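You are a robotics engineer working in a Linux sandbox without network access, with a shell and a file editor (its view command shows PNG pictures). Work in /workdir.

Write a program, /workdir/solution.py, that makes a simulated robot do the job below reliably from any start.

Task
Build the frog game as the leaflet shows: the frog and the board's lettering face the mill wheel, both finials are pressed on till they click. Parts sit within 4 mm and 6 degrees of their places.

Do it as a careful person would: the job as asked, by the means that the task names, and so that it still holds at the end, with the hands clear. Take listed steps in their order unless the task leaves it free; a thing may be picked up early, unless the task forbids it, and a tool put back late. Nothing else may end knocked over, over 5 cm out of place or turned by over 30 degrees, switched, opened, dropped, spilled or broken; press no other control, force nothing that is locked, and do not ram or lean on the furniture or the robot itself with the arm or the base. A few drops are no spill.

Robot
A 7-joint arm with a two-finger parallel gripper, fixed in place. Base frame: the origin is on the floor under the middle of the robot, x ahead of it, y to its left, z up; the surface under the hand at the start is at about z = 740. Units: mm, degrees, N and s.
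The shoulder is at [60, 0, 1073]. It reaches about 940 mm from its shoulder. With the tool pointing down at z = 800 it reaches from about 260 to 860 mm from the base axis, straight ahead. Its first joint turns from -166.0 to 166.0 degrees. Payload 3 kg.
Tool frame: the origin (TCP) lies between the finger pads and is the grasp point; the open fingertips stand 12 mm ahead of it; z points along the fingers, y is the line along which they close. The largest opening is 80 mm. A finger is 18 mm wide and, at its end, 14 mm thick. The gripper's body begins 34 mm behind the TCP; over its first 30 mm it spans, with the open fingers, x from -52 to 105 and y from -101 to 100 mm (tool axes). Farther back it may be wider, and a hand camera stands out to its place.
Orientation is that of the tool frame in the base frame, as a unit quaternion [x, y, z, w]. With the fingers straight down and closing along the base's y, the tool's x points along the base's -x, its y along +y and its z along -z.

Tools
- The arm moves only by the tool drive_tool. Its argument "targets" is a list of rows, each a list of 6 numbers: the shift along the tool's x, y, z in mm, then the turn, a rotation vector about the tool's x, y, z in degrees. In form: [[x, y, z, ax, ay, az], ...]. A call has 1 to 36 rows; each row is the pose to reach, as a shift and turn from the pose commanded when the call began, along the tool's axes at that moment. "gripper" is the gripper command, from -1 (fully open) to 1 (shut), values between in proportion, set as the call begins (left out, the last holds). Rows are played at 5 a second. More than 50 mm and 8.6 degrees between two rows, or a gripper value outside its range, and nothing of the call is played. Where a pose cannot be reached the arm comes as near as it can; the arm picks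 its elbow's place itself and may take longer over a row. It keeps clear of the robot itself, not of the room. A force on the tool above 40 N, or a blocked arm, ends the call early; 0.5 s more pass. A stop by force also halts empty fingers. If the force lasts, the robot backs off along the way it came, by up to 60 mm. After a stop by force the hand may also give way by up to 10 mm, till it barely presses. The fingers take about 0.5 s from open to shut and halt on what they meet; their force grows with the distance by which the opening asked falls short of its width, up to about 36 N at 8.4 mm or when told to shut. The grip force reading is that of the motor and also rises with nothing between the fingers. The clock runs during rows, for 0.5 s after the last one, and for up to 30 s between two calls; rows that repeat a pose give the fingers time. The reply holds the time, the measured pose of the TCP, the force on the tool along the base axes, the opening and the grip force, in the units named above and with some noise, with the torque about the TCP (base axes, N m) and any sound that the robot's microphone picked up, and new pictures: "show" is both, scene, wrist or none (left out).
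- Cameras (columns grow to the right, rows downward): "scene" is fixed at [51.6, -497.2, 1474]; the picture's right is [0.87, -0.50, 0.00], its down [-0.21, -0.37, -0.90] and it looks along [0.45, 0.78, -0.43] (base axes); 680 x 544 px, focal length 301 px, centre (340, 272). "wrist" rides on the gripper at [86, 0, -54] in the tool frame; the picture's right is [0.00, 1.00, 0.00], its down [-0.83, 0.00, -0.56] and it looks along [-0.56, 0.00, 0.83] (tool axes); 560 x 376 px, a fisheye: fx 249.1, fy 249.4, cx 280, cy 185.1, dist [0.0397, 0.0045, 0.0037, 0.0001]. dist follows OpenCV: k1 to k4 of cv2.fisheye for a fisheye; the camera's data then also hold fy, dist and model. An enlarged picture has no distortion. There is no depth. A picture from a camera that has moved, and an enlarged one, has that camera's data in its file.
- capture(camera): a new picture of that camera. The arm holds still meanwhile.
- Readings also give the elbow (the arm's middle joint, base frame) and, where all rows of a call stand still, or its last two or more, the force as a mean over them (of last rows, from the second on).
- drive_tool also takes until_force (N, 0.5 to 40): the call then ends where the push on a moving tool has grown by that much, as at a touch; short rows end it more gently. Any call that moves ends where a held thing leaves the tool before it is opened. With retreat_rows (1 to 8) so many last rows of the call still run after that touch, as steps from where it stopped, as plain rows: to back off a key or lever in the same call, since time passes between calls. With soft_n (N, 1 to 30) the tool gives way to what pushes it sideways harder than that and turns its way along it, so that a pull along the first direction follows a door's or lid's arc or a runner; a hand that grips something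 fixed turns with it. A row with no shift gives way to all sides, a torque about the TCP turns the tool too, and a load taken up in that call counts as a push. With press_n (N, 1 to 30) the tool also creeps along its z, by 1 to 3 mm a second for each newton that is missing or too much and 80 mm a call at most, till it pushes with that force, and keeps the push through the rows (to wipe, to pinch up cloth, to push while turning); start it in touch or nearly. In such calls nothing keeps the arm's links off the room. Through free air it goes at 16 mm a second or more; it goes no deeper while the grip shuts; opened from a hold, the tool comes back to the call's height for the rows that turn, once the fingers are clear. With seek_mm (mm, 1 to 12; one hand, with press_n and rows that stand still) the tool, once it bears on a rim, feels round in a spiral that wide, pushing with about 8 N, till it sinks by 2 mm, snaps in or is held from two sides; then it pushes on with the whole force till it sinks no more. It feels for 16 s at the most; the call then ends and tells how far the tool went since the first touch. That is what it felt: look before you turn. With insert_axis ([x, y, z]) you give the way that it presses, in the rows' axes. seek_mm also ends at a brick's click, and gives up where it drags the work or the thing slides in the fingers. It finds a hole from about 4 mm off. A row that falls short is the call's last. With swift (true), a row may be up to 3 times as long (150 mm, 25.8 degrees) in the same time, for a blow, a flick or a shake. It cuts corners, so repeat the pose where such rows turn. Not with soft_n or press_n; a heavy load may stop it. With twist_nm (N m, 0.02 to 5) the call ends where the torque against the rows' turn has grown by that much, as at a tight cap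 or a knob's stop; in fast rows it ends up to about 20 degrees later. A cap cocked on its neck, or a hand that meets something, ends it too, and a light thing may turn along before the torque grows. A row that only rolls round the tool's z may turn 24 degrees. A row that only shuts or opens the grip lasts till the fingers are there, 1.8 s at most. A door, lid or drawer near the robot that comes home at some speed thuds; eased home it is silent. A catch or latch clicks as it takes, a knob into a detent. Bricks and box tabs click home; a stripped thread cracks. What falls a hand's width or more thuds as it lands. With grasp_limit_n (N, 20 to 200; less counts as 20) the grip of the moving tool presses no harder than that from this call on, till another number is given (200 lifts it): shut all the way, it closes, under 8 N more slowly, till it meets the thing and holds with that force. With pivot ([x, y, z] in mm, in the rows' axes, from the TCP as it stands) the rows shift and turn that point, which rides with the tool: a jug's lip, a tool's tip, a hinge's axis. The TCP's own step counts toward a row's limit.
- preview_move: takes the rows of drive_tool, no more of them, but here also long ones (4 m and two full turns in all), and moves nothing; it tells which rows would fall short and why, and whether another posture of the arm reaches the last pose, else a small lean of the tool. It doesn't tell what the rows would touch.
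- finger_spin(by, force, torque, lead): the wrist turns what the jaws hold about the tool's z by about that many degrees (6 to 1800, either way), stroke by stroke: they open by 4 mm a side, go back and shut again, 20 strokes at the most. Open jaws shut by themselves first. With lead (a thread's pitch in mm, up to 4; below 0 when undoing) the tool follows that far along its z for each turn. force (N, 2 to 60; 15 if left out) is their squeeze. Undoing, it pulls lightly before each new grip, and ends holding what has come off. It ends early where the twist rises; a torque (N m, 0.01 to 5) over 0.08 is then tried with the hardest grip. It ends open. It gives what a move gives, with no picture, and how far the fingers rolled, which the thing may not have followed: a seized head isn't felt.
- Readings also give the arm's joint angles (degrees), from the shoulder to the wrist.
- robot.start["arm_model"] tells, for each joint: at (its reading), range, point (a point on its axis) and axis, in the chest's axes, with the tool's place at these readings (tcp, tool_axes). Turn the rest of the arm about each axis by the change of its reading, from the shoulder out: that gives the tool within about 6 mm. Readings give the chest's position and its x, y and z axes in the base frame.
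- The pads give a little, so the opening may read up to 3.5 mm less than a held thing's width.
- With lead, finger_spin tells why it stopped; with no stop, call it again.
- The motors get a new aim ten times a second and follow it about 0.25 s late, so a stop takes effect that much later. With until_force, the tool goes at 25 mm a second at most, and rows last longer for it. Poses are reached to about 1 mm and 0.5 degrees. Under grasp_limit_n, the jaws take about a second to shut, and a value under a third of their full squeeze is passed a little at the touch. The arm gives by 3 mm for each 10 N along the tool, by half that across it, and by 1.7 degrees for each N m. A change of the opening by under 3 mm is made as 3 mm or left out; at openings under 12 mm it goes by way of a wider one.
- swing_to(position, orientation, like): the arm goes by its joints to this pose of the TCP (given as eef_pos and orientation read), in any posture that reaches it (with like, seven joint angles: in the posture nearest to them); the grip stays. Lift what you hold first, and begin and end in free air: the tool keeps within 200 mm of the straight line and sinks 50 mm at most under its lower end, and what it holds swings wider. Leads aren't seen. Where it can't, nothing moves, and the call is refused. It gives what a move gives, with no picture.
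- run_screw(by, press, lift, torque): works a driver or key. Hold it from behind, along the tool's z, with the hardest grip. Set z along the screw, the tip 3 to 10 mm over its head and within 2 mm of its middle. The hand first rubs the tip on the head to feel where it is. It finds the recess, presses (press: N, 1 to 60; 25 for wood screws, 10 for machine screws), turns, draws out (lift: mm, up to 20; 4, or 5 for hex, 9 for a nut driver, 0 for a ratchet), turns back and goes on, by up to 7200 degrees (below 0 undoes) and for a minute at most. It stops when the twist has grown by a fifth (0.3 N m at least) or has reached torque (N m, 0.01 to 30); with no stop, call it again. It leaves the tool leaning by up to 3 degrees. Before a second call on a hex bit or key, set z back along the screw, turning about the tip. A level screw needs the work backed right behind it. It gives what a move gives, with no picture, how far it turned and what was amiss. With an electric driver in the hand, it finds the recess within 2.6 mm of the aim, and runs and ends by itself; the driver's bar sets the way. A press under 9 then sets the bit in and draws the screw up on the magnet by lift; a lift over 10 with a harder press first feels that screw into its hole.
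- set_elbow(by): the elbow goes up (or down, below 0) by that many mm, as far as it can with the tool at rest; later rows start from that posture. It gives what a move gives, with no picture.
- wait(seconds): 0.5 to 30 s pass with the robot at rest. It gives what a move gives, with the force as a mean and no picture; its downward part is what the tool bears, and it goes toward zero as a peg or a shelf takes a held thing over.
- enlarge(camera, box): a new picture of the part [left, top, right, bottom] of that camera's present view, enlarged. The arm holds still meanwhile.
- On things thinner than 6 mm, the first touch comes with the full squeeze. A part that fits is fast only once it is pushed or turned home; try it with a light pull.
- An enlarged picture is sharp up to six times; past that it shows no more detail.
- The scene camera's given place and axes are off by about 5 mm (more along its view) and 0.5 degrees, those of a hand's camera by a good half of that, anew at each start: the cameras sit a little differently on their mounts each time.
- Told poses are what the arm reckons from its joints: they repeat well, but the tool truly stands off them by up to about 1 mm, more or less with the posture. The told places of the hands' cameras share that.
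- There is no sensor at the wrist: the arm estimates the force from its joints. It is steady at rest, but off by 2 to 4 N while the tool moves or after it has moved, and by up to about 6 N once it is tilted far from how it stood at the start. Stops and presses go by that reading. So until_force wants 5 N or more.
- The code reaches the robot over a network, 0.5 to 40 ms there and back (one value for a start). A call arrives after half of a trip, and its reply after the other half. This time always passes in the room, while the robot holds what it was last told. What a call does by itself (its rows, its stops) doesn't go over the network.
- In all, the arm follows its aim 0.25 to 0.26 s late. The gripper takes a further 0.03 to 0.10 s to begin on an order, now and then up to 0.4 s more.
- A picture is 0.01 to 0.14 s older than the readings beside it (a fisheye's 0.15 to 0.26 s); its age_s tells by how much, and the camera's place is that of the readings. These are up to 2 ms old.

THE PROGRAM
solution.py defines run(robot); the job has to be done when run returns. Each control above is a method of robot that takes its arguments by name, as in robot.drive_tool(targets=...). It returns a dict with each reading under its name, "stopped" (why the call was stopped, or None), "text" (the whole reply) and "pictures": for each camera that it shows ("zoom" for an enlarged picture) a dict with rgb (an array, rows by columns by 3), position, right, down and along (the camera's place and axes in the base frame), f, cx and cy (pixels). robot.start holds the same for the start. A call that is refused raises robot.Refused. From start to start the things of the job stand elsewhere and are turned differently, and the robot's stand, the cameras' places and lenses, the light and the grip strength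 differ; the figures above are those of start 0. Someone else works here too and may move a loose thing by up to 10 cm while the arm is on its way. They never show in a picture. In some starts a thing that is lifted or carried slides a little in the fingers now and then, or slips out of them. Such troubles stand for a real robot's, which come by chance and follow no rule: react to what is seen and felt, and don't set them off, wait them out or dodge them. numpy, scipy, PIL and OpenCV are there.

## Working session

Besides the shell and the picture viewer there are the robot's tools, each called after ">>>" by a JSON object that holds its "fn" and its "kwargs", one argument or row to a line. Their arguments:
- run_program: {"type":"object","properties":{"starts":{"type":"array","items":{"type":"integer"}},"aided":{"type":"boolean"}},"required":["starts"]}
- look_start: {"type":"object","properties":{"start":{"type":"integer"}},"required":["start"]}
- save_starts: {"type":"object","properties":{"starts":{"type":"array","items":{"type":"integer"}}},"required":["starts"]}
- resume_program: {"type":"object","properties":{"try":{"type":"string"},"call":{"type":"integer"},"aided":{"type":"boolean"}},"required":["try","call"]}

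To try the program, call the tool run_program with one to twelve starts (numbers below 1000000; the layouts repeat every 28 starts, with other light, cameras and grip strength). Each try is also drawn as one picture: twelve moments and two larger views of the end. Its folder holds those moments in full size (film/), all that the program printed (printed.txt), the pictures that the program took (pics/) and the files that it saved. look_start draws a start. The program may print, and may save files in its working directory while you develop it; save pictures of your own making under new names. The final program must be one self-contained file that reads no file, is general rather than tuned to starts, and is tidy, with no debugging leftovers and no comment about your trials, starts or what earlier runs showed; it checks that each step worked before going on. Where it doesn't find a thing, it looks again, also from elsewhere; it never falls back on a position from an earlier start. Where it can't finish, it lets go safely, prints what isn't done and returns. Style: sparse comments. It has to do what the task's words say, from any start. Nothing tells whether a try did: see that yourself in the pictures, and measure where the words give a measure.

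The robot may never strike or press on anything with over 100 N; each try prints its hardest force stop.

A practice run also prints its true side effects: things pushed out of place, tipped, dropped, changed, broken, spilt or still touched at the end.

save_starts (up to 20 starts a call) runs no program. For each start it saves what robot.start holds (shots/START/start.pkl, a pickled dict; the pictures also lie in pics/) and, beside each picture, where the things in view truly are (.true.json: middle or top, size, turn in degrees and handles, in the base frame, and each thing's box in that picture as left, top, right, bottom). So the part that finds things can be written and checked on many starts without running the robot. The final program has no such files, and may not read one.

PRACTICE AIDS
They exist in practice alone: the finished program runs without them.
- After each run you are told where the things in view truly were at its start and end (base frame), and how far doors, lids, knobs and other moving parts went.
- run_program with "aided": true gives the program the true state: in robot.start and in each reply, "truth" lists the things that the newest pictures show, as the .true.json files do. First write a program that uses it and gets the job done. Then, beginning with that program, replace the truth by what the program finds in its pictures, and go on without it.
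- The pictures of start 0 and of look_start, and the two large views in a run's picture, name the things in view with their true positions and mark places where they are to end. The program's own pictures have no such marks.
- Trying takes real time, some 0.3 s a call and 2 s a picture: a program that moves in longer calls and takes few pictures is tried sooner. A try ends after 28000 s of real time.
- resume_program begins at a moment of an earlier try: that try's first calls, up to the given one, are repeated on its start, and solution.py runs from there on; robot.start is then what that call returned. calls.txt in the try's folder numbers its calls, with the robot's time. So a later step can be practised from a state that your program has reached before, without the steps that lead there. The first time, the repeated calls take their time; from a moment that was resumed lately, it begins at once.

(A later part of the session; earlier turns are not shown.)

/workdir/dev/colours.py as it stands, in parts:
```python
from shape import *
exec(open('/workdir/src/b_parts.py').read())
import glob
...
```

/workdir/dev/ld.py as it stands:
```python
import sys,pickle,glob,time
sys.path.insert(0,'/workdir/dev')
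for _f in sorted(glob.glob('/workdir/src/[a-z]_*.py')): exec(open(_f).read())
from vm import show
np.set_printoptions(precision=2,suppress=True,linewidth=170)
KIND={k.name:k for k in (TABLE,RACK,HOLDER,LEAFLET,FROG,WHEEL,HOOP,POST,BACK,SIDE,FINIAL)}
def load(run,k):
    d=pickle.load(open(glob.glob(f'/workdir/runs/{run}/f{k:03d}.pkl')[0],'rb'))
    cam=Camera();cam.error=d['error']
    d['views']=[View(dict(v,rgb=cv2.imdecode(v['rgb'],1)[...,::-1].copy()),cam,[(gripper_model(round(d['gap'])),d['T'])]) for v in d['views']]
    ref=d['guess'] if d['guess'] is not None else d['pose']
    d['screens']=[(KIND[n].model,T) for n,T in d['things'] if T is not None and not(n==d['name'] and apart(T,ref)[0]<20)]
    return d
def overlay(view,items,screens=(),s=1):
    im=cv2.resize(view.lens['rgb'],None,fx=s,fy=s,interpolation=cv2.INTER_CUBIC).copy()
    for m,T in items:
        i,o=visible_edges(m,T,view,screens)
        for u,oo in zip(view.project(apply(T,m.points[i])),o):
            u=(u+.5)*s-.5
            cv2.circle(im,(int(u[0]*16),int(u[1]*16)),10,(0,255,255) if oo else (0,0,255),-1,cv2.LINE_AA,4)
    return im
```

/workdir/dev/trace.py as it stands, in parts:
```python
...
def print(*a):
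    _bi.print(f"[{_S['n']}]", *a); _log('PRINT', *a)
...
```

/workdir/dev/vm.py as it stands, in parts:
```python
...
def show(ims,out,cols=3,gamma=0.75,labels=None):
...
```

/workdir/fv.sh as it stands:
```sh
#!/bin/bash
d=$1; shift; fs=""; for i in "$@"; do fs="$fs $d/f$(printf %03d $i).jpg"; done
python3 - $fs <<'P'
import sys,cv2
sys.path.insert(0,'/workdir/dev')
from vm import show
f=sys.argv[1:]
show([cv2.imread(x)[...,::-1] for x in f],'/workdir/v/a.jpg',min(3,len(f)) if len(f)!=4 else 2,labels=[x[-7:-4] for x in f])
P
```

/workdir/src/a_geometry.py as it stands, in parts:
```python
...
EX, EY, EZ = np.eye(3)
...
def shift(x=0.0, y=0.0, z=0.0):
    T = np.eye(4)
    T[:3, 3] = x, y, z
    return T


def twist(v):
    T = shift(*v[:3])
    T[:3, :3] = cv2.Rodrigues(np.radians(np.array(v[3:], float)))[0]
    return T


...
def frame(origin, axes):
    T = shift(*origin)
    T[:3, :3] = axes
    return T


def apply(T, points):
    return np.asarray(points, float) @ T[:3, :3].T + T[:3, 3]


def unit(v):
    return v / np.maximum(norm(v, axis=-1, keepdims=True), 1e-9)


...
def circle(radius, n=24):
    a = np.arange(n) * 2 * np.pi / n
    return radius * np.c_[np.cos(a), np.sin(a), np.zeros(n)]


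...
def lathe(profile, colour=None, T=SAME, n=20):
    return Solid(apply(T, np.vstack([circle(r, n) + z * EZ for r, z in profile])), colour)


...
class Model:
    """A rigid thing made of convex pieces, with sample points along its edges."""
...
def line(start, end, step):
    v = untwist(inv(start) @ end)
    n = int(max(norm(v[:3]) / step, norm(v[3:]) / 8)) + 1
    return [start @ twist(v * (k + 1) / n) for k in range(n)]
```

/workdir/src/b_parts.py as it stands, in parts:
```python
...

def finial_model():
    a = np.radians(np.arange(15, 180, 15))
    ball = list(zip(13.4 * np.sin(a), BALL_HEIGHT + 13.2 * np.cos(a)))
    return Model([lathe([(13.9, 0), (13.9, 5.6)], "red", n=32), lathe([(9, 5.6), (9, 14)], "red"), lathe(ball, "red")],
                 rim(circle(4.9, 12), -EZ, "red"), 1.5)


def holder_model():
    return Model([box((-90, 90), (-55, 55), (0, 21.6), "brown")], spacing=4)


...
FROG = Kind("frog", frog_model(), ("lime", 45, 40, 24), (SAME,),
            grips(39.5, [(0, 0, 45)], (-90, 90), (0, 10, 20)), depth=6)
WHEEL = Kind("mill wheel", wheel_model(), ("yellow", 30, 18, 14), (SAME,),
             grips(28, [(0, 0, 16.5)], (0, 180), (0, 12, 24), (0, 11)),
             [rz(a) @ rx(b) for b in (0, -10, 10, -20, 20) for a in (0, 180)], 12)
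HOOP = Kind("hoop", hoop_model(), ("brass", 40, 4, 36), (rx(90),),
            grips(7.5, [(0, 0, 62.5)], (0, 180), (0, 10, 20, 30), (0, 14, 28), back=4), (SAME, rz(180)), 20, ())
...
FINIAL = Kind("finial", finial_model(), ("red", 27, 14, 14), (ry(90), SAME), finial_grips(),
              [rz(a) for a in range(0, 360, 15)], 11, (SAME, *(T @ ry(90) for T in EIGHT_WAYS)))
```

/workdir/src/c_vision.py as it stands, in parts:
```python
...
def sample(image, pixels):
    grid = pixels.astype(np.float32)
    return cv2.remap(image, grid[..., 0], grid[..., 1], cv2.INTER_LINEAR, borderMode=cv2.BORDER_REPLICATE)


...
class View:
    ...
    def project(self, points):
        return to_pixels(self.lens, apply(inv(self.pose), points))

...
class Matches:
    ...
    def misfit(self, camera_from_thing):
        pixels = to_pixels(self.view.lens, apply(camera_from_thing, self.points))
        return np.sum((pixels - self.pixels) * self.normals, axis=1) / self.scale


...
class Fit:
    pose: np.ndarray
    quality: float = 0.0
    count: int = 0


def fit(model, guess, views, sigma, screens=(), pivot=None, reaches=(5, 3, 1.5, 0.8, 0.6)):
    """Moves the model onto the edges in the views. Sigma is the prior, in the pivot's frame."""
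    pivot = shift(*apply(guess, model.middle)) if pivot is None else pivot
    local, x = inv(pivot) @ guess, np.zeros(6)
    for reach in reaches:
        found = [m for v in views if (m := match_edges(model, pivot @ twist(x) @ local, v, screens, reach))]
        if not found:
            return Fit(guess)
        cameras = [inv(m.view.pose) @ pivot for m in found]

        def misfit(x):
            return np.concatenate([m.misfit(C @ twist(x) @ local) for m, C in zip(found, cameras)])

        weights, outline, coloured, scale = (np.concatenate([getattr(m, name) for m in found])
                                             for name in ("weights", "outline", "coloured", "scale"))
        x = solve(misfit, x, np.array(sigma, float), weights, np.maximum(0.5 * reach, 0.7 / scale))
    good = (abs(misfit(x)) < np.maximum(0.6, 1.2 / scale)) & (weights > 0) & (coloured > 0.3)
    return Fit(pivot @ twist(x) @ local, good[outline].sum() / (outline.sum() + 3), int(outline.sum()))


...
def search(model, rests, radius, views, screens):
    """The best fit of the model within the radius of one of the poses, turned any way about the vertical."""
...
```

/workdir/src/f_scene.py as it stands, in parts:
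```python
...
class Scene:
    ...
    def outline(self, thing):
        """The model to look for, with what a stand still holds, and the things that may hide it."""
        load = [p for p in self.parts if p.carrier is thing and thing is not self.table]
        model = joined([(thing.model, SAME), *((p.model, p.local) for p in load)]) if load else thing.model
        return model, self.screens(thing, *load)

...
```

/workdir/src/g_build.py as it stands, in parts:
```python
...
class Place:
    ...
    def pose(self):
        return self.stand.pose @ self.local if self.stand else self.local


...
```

View /workdir/v/a.jpg

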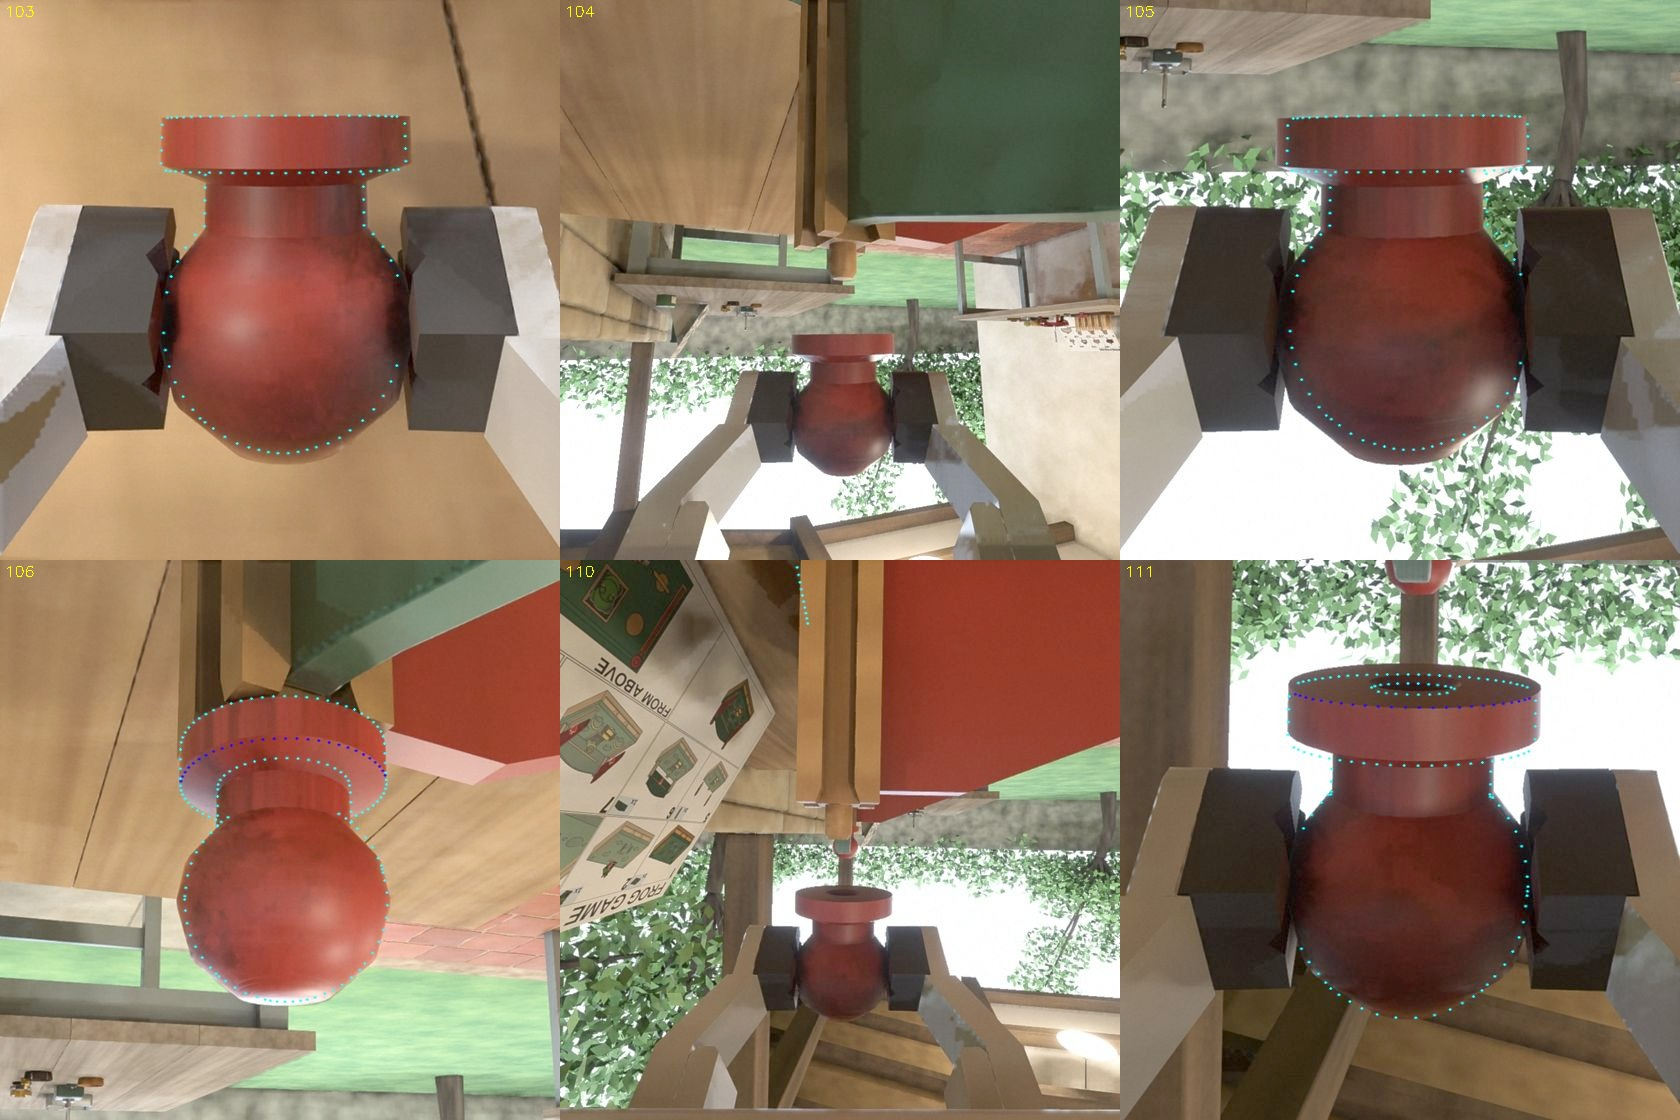

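```bash
cd /workdir && cat dev/shape.py | head -50; cat dev/vm.py; cat > dev/t1.py <<'E'
from ld import *
ims=[]
for k in (102,103,105,108,109,111):
    d=load('010_start7',k);v=d['views'][-1];T=d['pose']
    eye=apply(inv(T),v.pose[:3,3]);u=unit(np.cross(EZ,eye))
    r,z=np.meshgrid(np.arange(-17,17,1/15),np.arange(38,-3,-1/15))
    im=sample(v.lens['rgb'],v.project(apply(T,r[...,None]*u+z[...,None]*EZ))).copy()
    for zz in range(0,40,5): cv2.line(im,(0,int((38-zz)*15)),(600,int((38-zz)*15)),(0,255,255),1)
    for rr in range(-15,16,5): cv2.line(im,(int((rr+17)*15),0),(int((rr+17)*15),700),(0,255,255),1)
    print(k,eye)
    ims.append(im)
show([ims[1],ims[2],ims[4]],'/workdir/v/a.jpg',3)
E
cd dev && python3 t1.py
```

```text
import sys,pickle
sys.path.insert(0,'/workdir/dev')
exec(open('/workdir/src/a_geometry.py').read());exec(open('/workdir/src/c_vision.py').read())
from vm import show
from scipy.spatial import cKDTree
np.set_printoptions(precision=2,suppress=True,linewidth=170)
def fingers(g):
    S=[box((-52,35),(-101,101),(-110,-34))]
    for s in (1,-1):
        S.append(Solid([(x,s*(g/2+y),z) for x in(-10.5,10.5) for y,z in((-1,13),(15,13),(-1,-12),(30,-36),(10,-36))]))
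    return Model(S)
def mk(v,cam): return View(v,cam,[(fingers(v['gap']),v['T'])])
def overlay(view,items,screens=(),s=1):
    im=cv2.resize(view.lens['rgb'],None,fx=s,fy=s,interpolation=cv2.INTER_CUBIC).copy()
    for m,T in items:
        i,o=visible_edges(m,T,view,screens)
        for u,oo in zip(view.project(apply(T,m.points[i])),o):
            u=(u+.5)*s-.5
            cv2.circle(im,(int(u[0]*16),int(u[1]*16)),10,(0,255,255) if oo else (0,0,255),-1,cv2.LINE_AA,4)
    return im
def shapefit(build,p,free,groups,iters=(3,1.5,0.8,0.6),quiet=False):
    # groups: list of [T,views,sigma,screens]
    p=dict(p);X=[np.zeros(6) for g in groups]
    for reach in iters:
        m=build(p);obs=[]
        for gi,(T,views,sg,sc) in enumerate(groups):
            for v in views:
                k=match_edges(m,T@twist(X[gi]),v,sc,reach)
                if k: obs.append((gi,k))
        def res(m,X):
            out=[]
            tree=cKDTree(np.c_[m.points,3*m.outward,3*abs(m.tangents)])
            for (gi,k),key in zip(obs,keys):
                j=tree.query(key)[1]
                P=m.points[j]+m.tangents[j]*np.sum((k.points-m.points[j])*m.tangents[j],1)[:,None]
                u=k.view.project(apply(groups[gi][0]@twist(X[gi]),P))
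                out.append(np.sum((u-k.pixels)*k.normals,1)/k.scale)
            return np.concatenate(out)
        keys=[]
        for gi,k in obs:
            i,_=visible_edges(m,groups[gi][0]@twist(X[gi]),k.view,groups[gi][3])
            keys.append(np.c_[m.points[i],3*m.outward[i],3*abs(m.tangents[i])])
        r=res(m,X);J=[]
        for n in free:
            q=dict(p);q[n]+=.02;J.append((res(build(q),X)-r)/.02)
        for gi in range(len(groups)):
            for d in np.eye(6):
                Y=list(X);Y[gi]=X[gi]+d*.001;J.append((res(m,Y)-r)/.001)
        J=np.array(J).T;J[abs(J)>8]=0
        w0=np.concatenate([k.weights*np.minimum(k.scale/3,1) for _,k in obs])
import sys,pickle,numpy as np,cv2
from PIL import Image
def show(ims,out,cols=3,gamma=0.75,labels=None):
    h=max(i.shape[0] for i in ims);w=max(i.shape[1] for i in ims)
    M=np.zeros((h*(-(-len(ims)//cols)),w*cols,3),np.uint8)
    for k,i in enumerate(ims):
        j=(255*(i/255.)**gamma).astype(np.uint8).copy()
        if j.ndim==2: j=np.dstack([j]*3)
        if labels is not None: cv2.putText(j,str(labels[k]),(4,16),0,.5,(255,255,0),1)
        M[k//cols*h:k//cols*h+i.shape[0],k%cols*w:k%cols*w+i.shape[1]]=j
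    Image.fromarray(M).save(out,quality=92)
if __name__=='__main__':
    V=pickle.load(open(sys.argv[1]+'/views.pkl','rb'))
    idx=[int(a) for a in sys.argv[3:]]
    show([V[i]['rgb'] for i in idx],sys.argv[2],labels=idx,cols=3 if len(idx)!=4 else 2)
102 [-161.04    3.27   -1.75]
103 [-106.41    3.99    1.95]
105 [-107.9     3.47    2.75]
108 [-155.22    1.81  -18.68]
109 [-99.79   0.58 -17.64]
111 [-102.49    0.14  -13.54]
```

View /workdir/v/a.jpg

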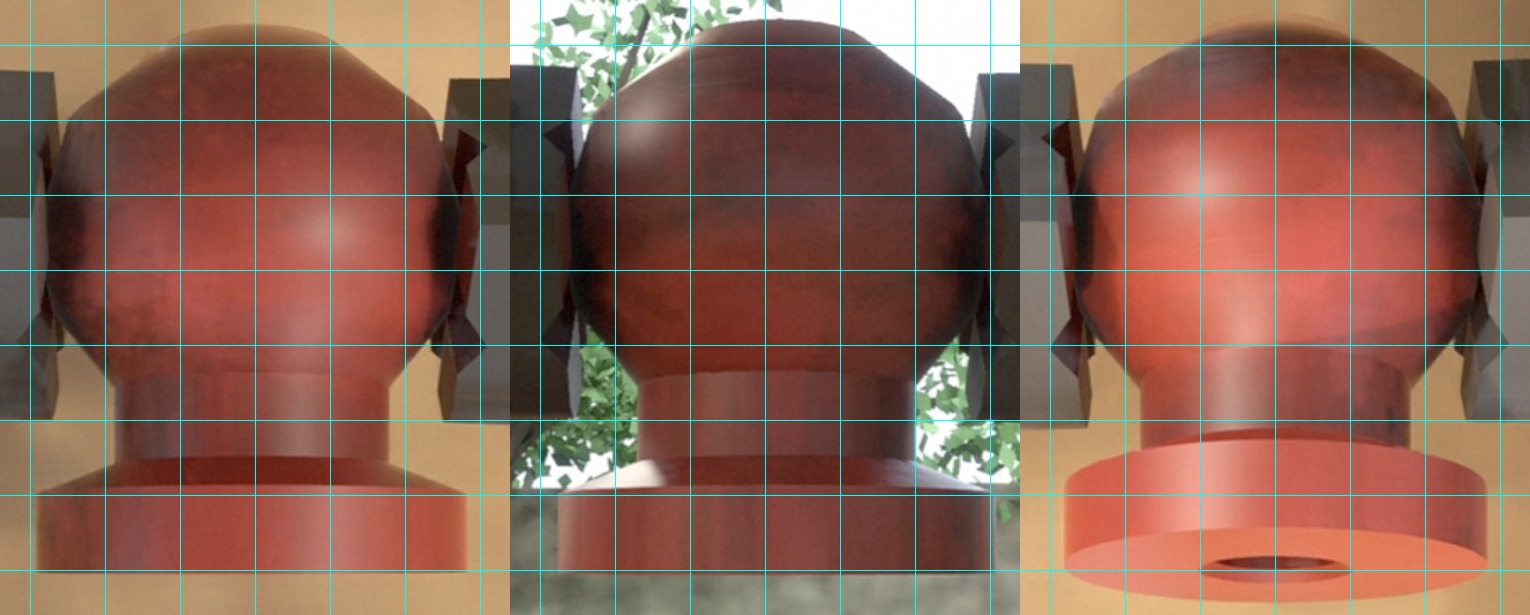

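```bash
cd /workdir && cat > dev/t1.py <<'E'
from ld import *
ims=[]
for k,c in ((104,(350.3,625)),(110,(506.7,411.6))):
    d=load('010_start7',k);v=d['views'][-1];T=shift(*c,810)
    eye=apply(inv(T),v.pose[:3,3]);u=unit(np.cross(EZ,eye))
    r,z=np.meshgrid(np.arange(-17,17,1/15),np.arange(115,80,-1/15))
    im=sample(v.lens['rgb'],v.project(apply(T,r[...,None]*u+z[...,None]*EZ))).copy()
    for zz in range(80,115,5): cv2.line(im,(0,int((115-zz)*15)),(600,int((115-zz)*15)),(0,255,255),1)
    for rr in range(-15,16,5): cv2.line(im,(int((rr+17)*15),0),(int((rr+17)*15),700),(0,255,255),1)
    print(k,eye)
    ims.append(im)
show(ims,'/workdir/v/a.jpg',2)
E
cd dev && python3 t1.py; python3 - <<'E'
import json,glob
j=json.load(open(glob.glob('/workdir/shots/7/pics/*scene*.true.json')[0]))
for t in (j if isinstance(j,list) else j['things']): print({k:v for k,v in t.items() if k in('name','size','foot_top_z','tilt')})
E
```

```text
104 [ 96.31 -46.12 123.52]
110 [ 58.42 -83.38 103.76]
{'name': 'game table', 'size': [300.0, 220.0, 102.0], 'tilt': 0, 'foot_top_z': [740.0, 842.0]}
{'name': 'corner post', 'size': [22.0, 22.0, 125.0], 'tilt': 0, 'foot_top_z': [746.0, 871.0]}
{'name': 'hoop', 'size': [62.0, 8.0, 67.0], 'tilt': 0, 'foot_top_z': [746.0, 813.0]}
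{'name': 'corner post', 'size': [22.0, 22.0, 125.0], 'tilt': 0, 'foot_top_z': [746.0, 871.0]}
{'name': 'hoop', 'size': [62.0, 8.0, 67.0], 'tilt': 0, 'foot_top_z': [746.0, 813.0]}
{'name': 'back board', 'size': [251.0, 8.0, 118.0], 'tilt': 0, 'foot_top_z': [748.0, 866.0]}
{'name': 'side board', 'size': [8.0, 171.0, 92.0], 'tilt': 0, 'foot_top_z': [748.0, 840.0]}
{'name': 'side board', 'size': [8.0, 171.0, 92.0], 'tilt': 0, 'foot_top_z': [748.0, 840.0]}
{'name': 'frog', 'size': [48.0, 62.0, 75.0], 'tilt': 0, 'foot_top_z': [740.0, 815.0]}
{'name': 'mill wheel', 'size': [65.0, 29.0, 29.0], 'tilt': 0, 'foot_top_z': [740.0, 769.0]}
{'name': 'finial', 'size': [28.0, 28.0, 34.0], 'tilt': 90, 'foot_top_z': [740.0, 768.0]}
{'name': 'finial', 'size': [28.0, 28.0, 34.0], 'tilt': 90, 'foot_top_z': [740.0, 768.0]}
{'name': 'post holder', 'size': [180.0, 110.0, 22.0], 'tilt': 0, 'foot_top_z': [740.0, 762.0]}
```

View /workdir/v/a.jpg

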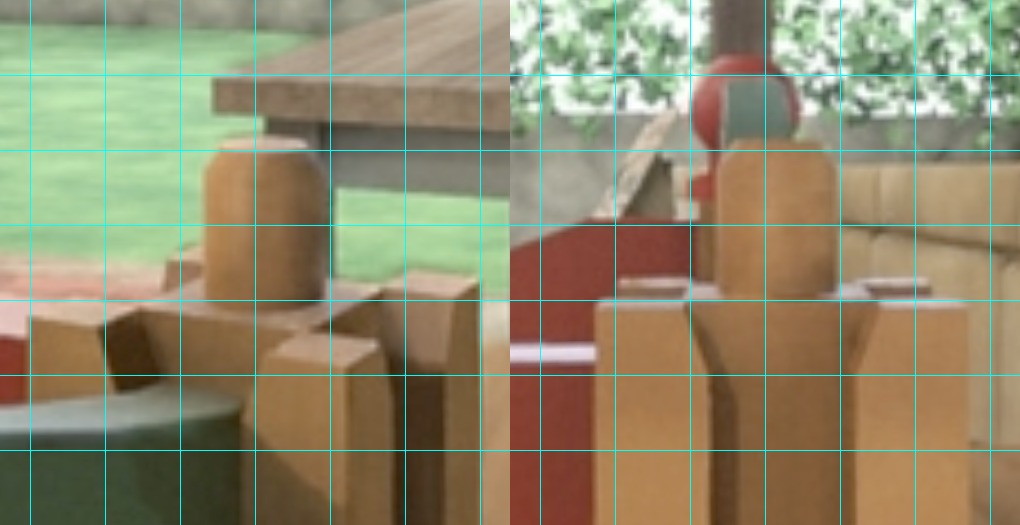

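```bash
cd /workdir && python3 - <<'E'
import re
p='src/b_parts.py';s=open(p).read()
a=s.index('def finial_model');b=s.index('def holder_model')
s=s[:a]+'''def finial_model():
    ball = [(9, 12), (12, 16), (13.35, 19.3), (13.35, 24.2), (11.7, 30), (4.9, 35), (1, 35.7)]
    return Model([lathe(profile, "red", n=32) for profile in ([(14, 0), (14, 5.1), (9, 7.1)], [(9, 7), (9, 12)], ball)],
                 rim(circle(4.9, 12), -EZ, "red"), 1.5)


'''+s[b:]
open(p,'w').write(s)
p='src/c_vision.py';s=open(p).read()
s=s.replace('''    quality: float = 0.0
    count: int = 0
''','''    quality: float = 0.0  # the share of the outline that was found, in the right colour
    count: int = 0
    merit: float = 0.0  # a finer score, for choosing between fits
''')
s=s.replace('''    good = (abs(misfit(x)) < np.maximum(0.6, 1.2 / scale)) & (weights > 0) & (coloured > 0.3)
    return Fit(pivot @ twist(x) @ local, good[outline].sum() / (outline.sum() + 3), int(outline.sum()))
''','''    off = abs(misfit(x)) / np.maximum(0.6, 1.2 / scale)
    good, merit, count = (off < 1) & (weights > 0) & (coloured > 0.3), np.sqrt(weights) / (1 + 4 * off ** 2), outline.sum()
    return Fit(pivot @ twist(x) @ local, good[outline].sum() / (count + 3), count, merit[outline].sum() / (count + 3))
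''')
open(p,'w').write(s)
E
cat > dev/held.py <<'E'
from ld import *
import re
def cases(runs,tag='measure_held'):
    for r in runs:
        for l in open(f'/workdir/runs/{r}/log.txt'):
            m=re.search(r'FIT(\d+) '+tag+' ',l)
            if m: yield r,int(m[1])
def foot(kind,A,B):
    m=kind.model;P=m.hull[m.hull[:,2]<m.low[2]+1.6] if kind is not WHEEL else np.array([[30.,0,0],[-30,0,0]])
    if kind is FINIAL: P=np.zeros((1,3))
    return abs(apply(inv(A)@B,P)-P).max(0)
if __name__=='__main__':
  for r,k in cases(sys.argv[1:]):
    d=load(r,k);kind=KIND[d['name']];m=kind.model
    firm=(2, 1, 2, 6, 6, 6) if kind in (FROG, WHEEL, FINIAL) else (1, 0.5, 0.5, 0.5, 2, 0.5)
    a=fit(m,d['guess'],d['views'],firm,d['screens'],d['T'])
    y=d['T'][:3,1];x=unit(np.cross(y,-EZ));P=frame(d['T'][:3,3],np.c_[x,y,np.cross(x,y)])
    b=fit(m,d['guess'],d['views'],(1,.5,4,8 if kind is HOOP else firm[3],8,firm[5]),d['screens'],P)
    print(r[-2:],k,d['name'][:5],'%.2f %.2f | %.2f %.2f'%(a.quality,a.merit,b.quality,b.merit),foot(kind,d['guess'],a.pose).round(1),foot(kind,a.pose,b.pose).round(1))
E
cd dev; python3 held.py 010_start7 010_start1
```

```text
t7 51 frog 0.77 0.53 | 0.79 0.54 [0.6 0.2 1. ] [0.1 0.1 0.5]
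t7 53 frog 0.75 0.51 | 0.74 0.51 [0.1 1.3 0.8] [0.  0.1 0.5]
t7 56 mill  0.61 0.51 | 0.60 0.50 [0.3 0.5 0.3] [0. 0. 0.]
t7 58 mill  0.71 0.66 | 0.71 0.64 [0.3 1.2 0.1] [0.1 0.  0.1]
t7 62 hoop 0.79 0.50 | 0.81 0.50 [0.6 1.  0.6] [1.  0.3 1.9]
t7 64 hoop 0.41 0.34 | 0.42 0.37 [0.7 0.8 0.2] [2.1 1.3 1.2]
t7 68 hoop 0.67 0.47 | 0.64 0.47 [0.1 0.2 0.1] [0.4 0.2 1.9]
t7 70 hoop 0.68 0.48 | 0.69 0.48 [0.2 0.  0. ] [0.1 0.3 0.3]
t7 74 corne 0.73 0.50 | 0.66 0.46 [0.5 1.4 0.2] [2.7 0.3 0.9]
t7 76 corne 0.80 0.58 | 0.84 0.58 [1.9 0.3 0.3] [0.5 0.  0.8]
t7 80 corne 0.77 0.58 | 0.79 0.58 [0.7 0.  0.1] [0.4 0.  0.7]
t7 82 corne 0.86 0.65 | 0.90 0.63 [0.  0.5 0.2] [0.6 0.  0.9]
t7 86 back  0.88 0.66 | 0.88 0.65 [1.  0.5 1.1] [0.2 0.  0.5]
t7 88 back  0.97 0.65 | 0.97 0.65 [1.6 0.8 1.9] [1.5 0.1 1.8]
t7 92 side  0.98 0.88 | 0.98 0.89 [0.5 0.  0.4] [0.  0.1 0.8]
t7 94 side  0.96 0.86 | 0.96 0.87 [0.2 0.2 0.5] [0.  0.1 0.8]
t7 98 side  0.98 0.82 | 0.98 0.87 [0.4 0.5 1.2] [0.1 0.4 2.1]
t7 100 side  0.94 0.81 | 0.94 0.83 [0.3 0.5 0.3] [0.  0.3 1.5]
t7 103 finia 0.69 0.55 | 0.69 0.54 [0.3 0.4 0.1] [0.4 0.1 0. ]
t7 105 finia 0.42 0.41 | 0.43 0.40 [0.5 0.4 0.4] [0.2 0.3 0.1]
t7 109 finia 0.77 0.58 | 0.78 0.57 [0.2 0.3 0.1] [0.1 0.  0. ]
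t7 111 finia 0.27 0.34 | 0.26 0.26 [0.7 0.  0.1] [0.8 0.1 0.8]
t1 17 frog 0.67 0.45 | 0.66 0.44 [0.7 0.3 0.4] [0.1 0.  0.2]
t1 22 frog 0.66 0.42 | 0.69 0.43 [0.4 1.7 0.9] [0.  0.  0.5]
t1 26 mill  0.67 0.57 | 0.68 0.54 [0.4 0.5 0.2] [0.  0.1 0.1]
t1 28 mill  0.72 0.67 | 0.73 0.66 [0.1 1.1 0.5] [0.  0.1 0. ]
t1 32 hoop 0.62 0.32 | 0.70 0.40 [0.3 1.1 0.5] [1.9 0.7 3.3]
t1 34 hoop 0.38 0.17 | 0.46 0.30 [0.  0.1 0.1] [3.  6.3 2.1]
t1 36 hoop 0.17 0.14 | 0.19 0.15 [0.4 0.2 0.2] [0.5 0.3 0.8]
t1 40 hoop 0.63 0.44 | 0.65 0.50 [0.4 0.1 0.3] [0.2 0.1 1.1]
t1 42 hoop 0.55 0.36 | 0.52 0.33 [0.2 0.6 0.1] [0.1 0.7 0.2]
t1 46 corne 0.78 0.61 | 0.77 0.62 [0.4 0.6 0.3] [0.1 0.  0.3]
t1 48 corne 0.85 0.60 | 0.90 0.65 [0.4 0.9 0.1] [0.7 0.  1.1]
t1 52 corne 0.82 0.60 | 0.90 0.60 [0.8 0.1 0.2] [0.  0.5 0.8]
t1 54 corne 0.79 0.58 | 0.76 0.63 [0.2 0.8 0.2] [0.  0.6 1. ]
t1 58 back  0.96 0.67 | 0.96 0.66 [1.2 0.6 1.4] [0.8 0.1 1. ]
t1 60 back  0.97 0.49 | 0.96 0.51 [1.  0.5 1.2] [0.7 0.2 1.5]
t1 64 side  0.96 0.81 | 0.94 0.80 [0.4 0.4 0.1] [0. 0. 0.]
t1 66 side  0.79 0.67 | 0.77 0.69 [0.1 0.  0.4] [0.  0.5 1.1]
t1 70 side  0.93 0.75 | 0.92 0.77 [0.1 0.2 0.3] [0.  0.1 0.4]
```

```bash
cd /workdir && ./fv.sh runs/010_start1 60 66 67 72
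```

```text
(no output)
```

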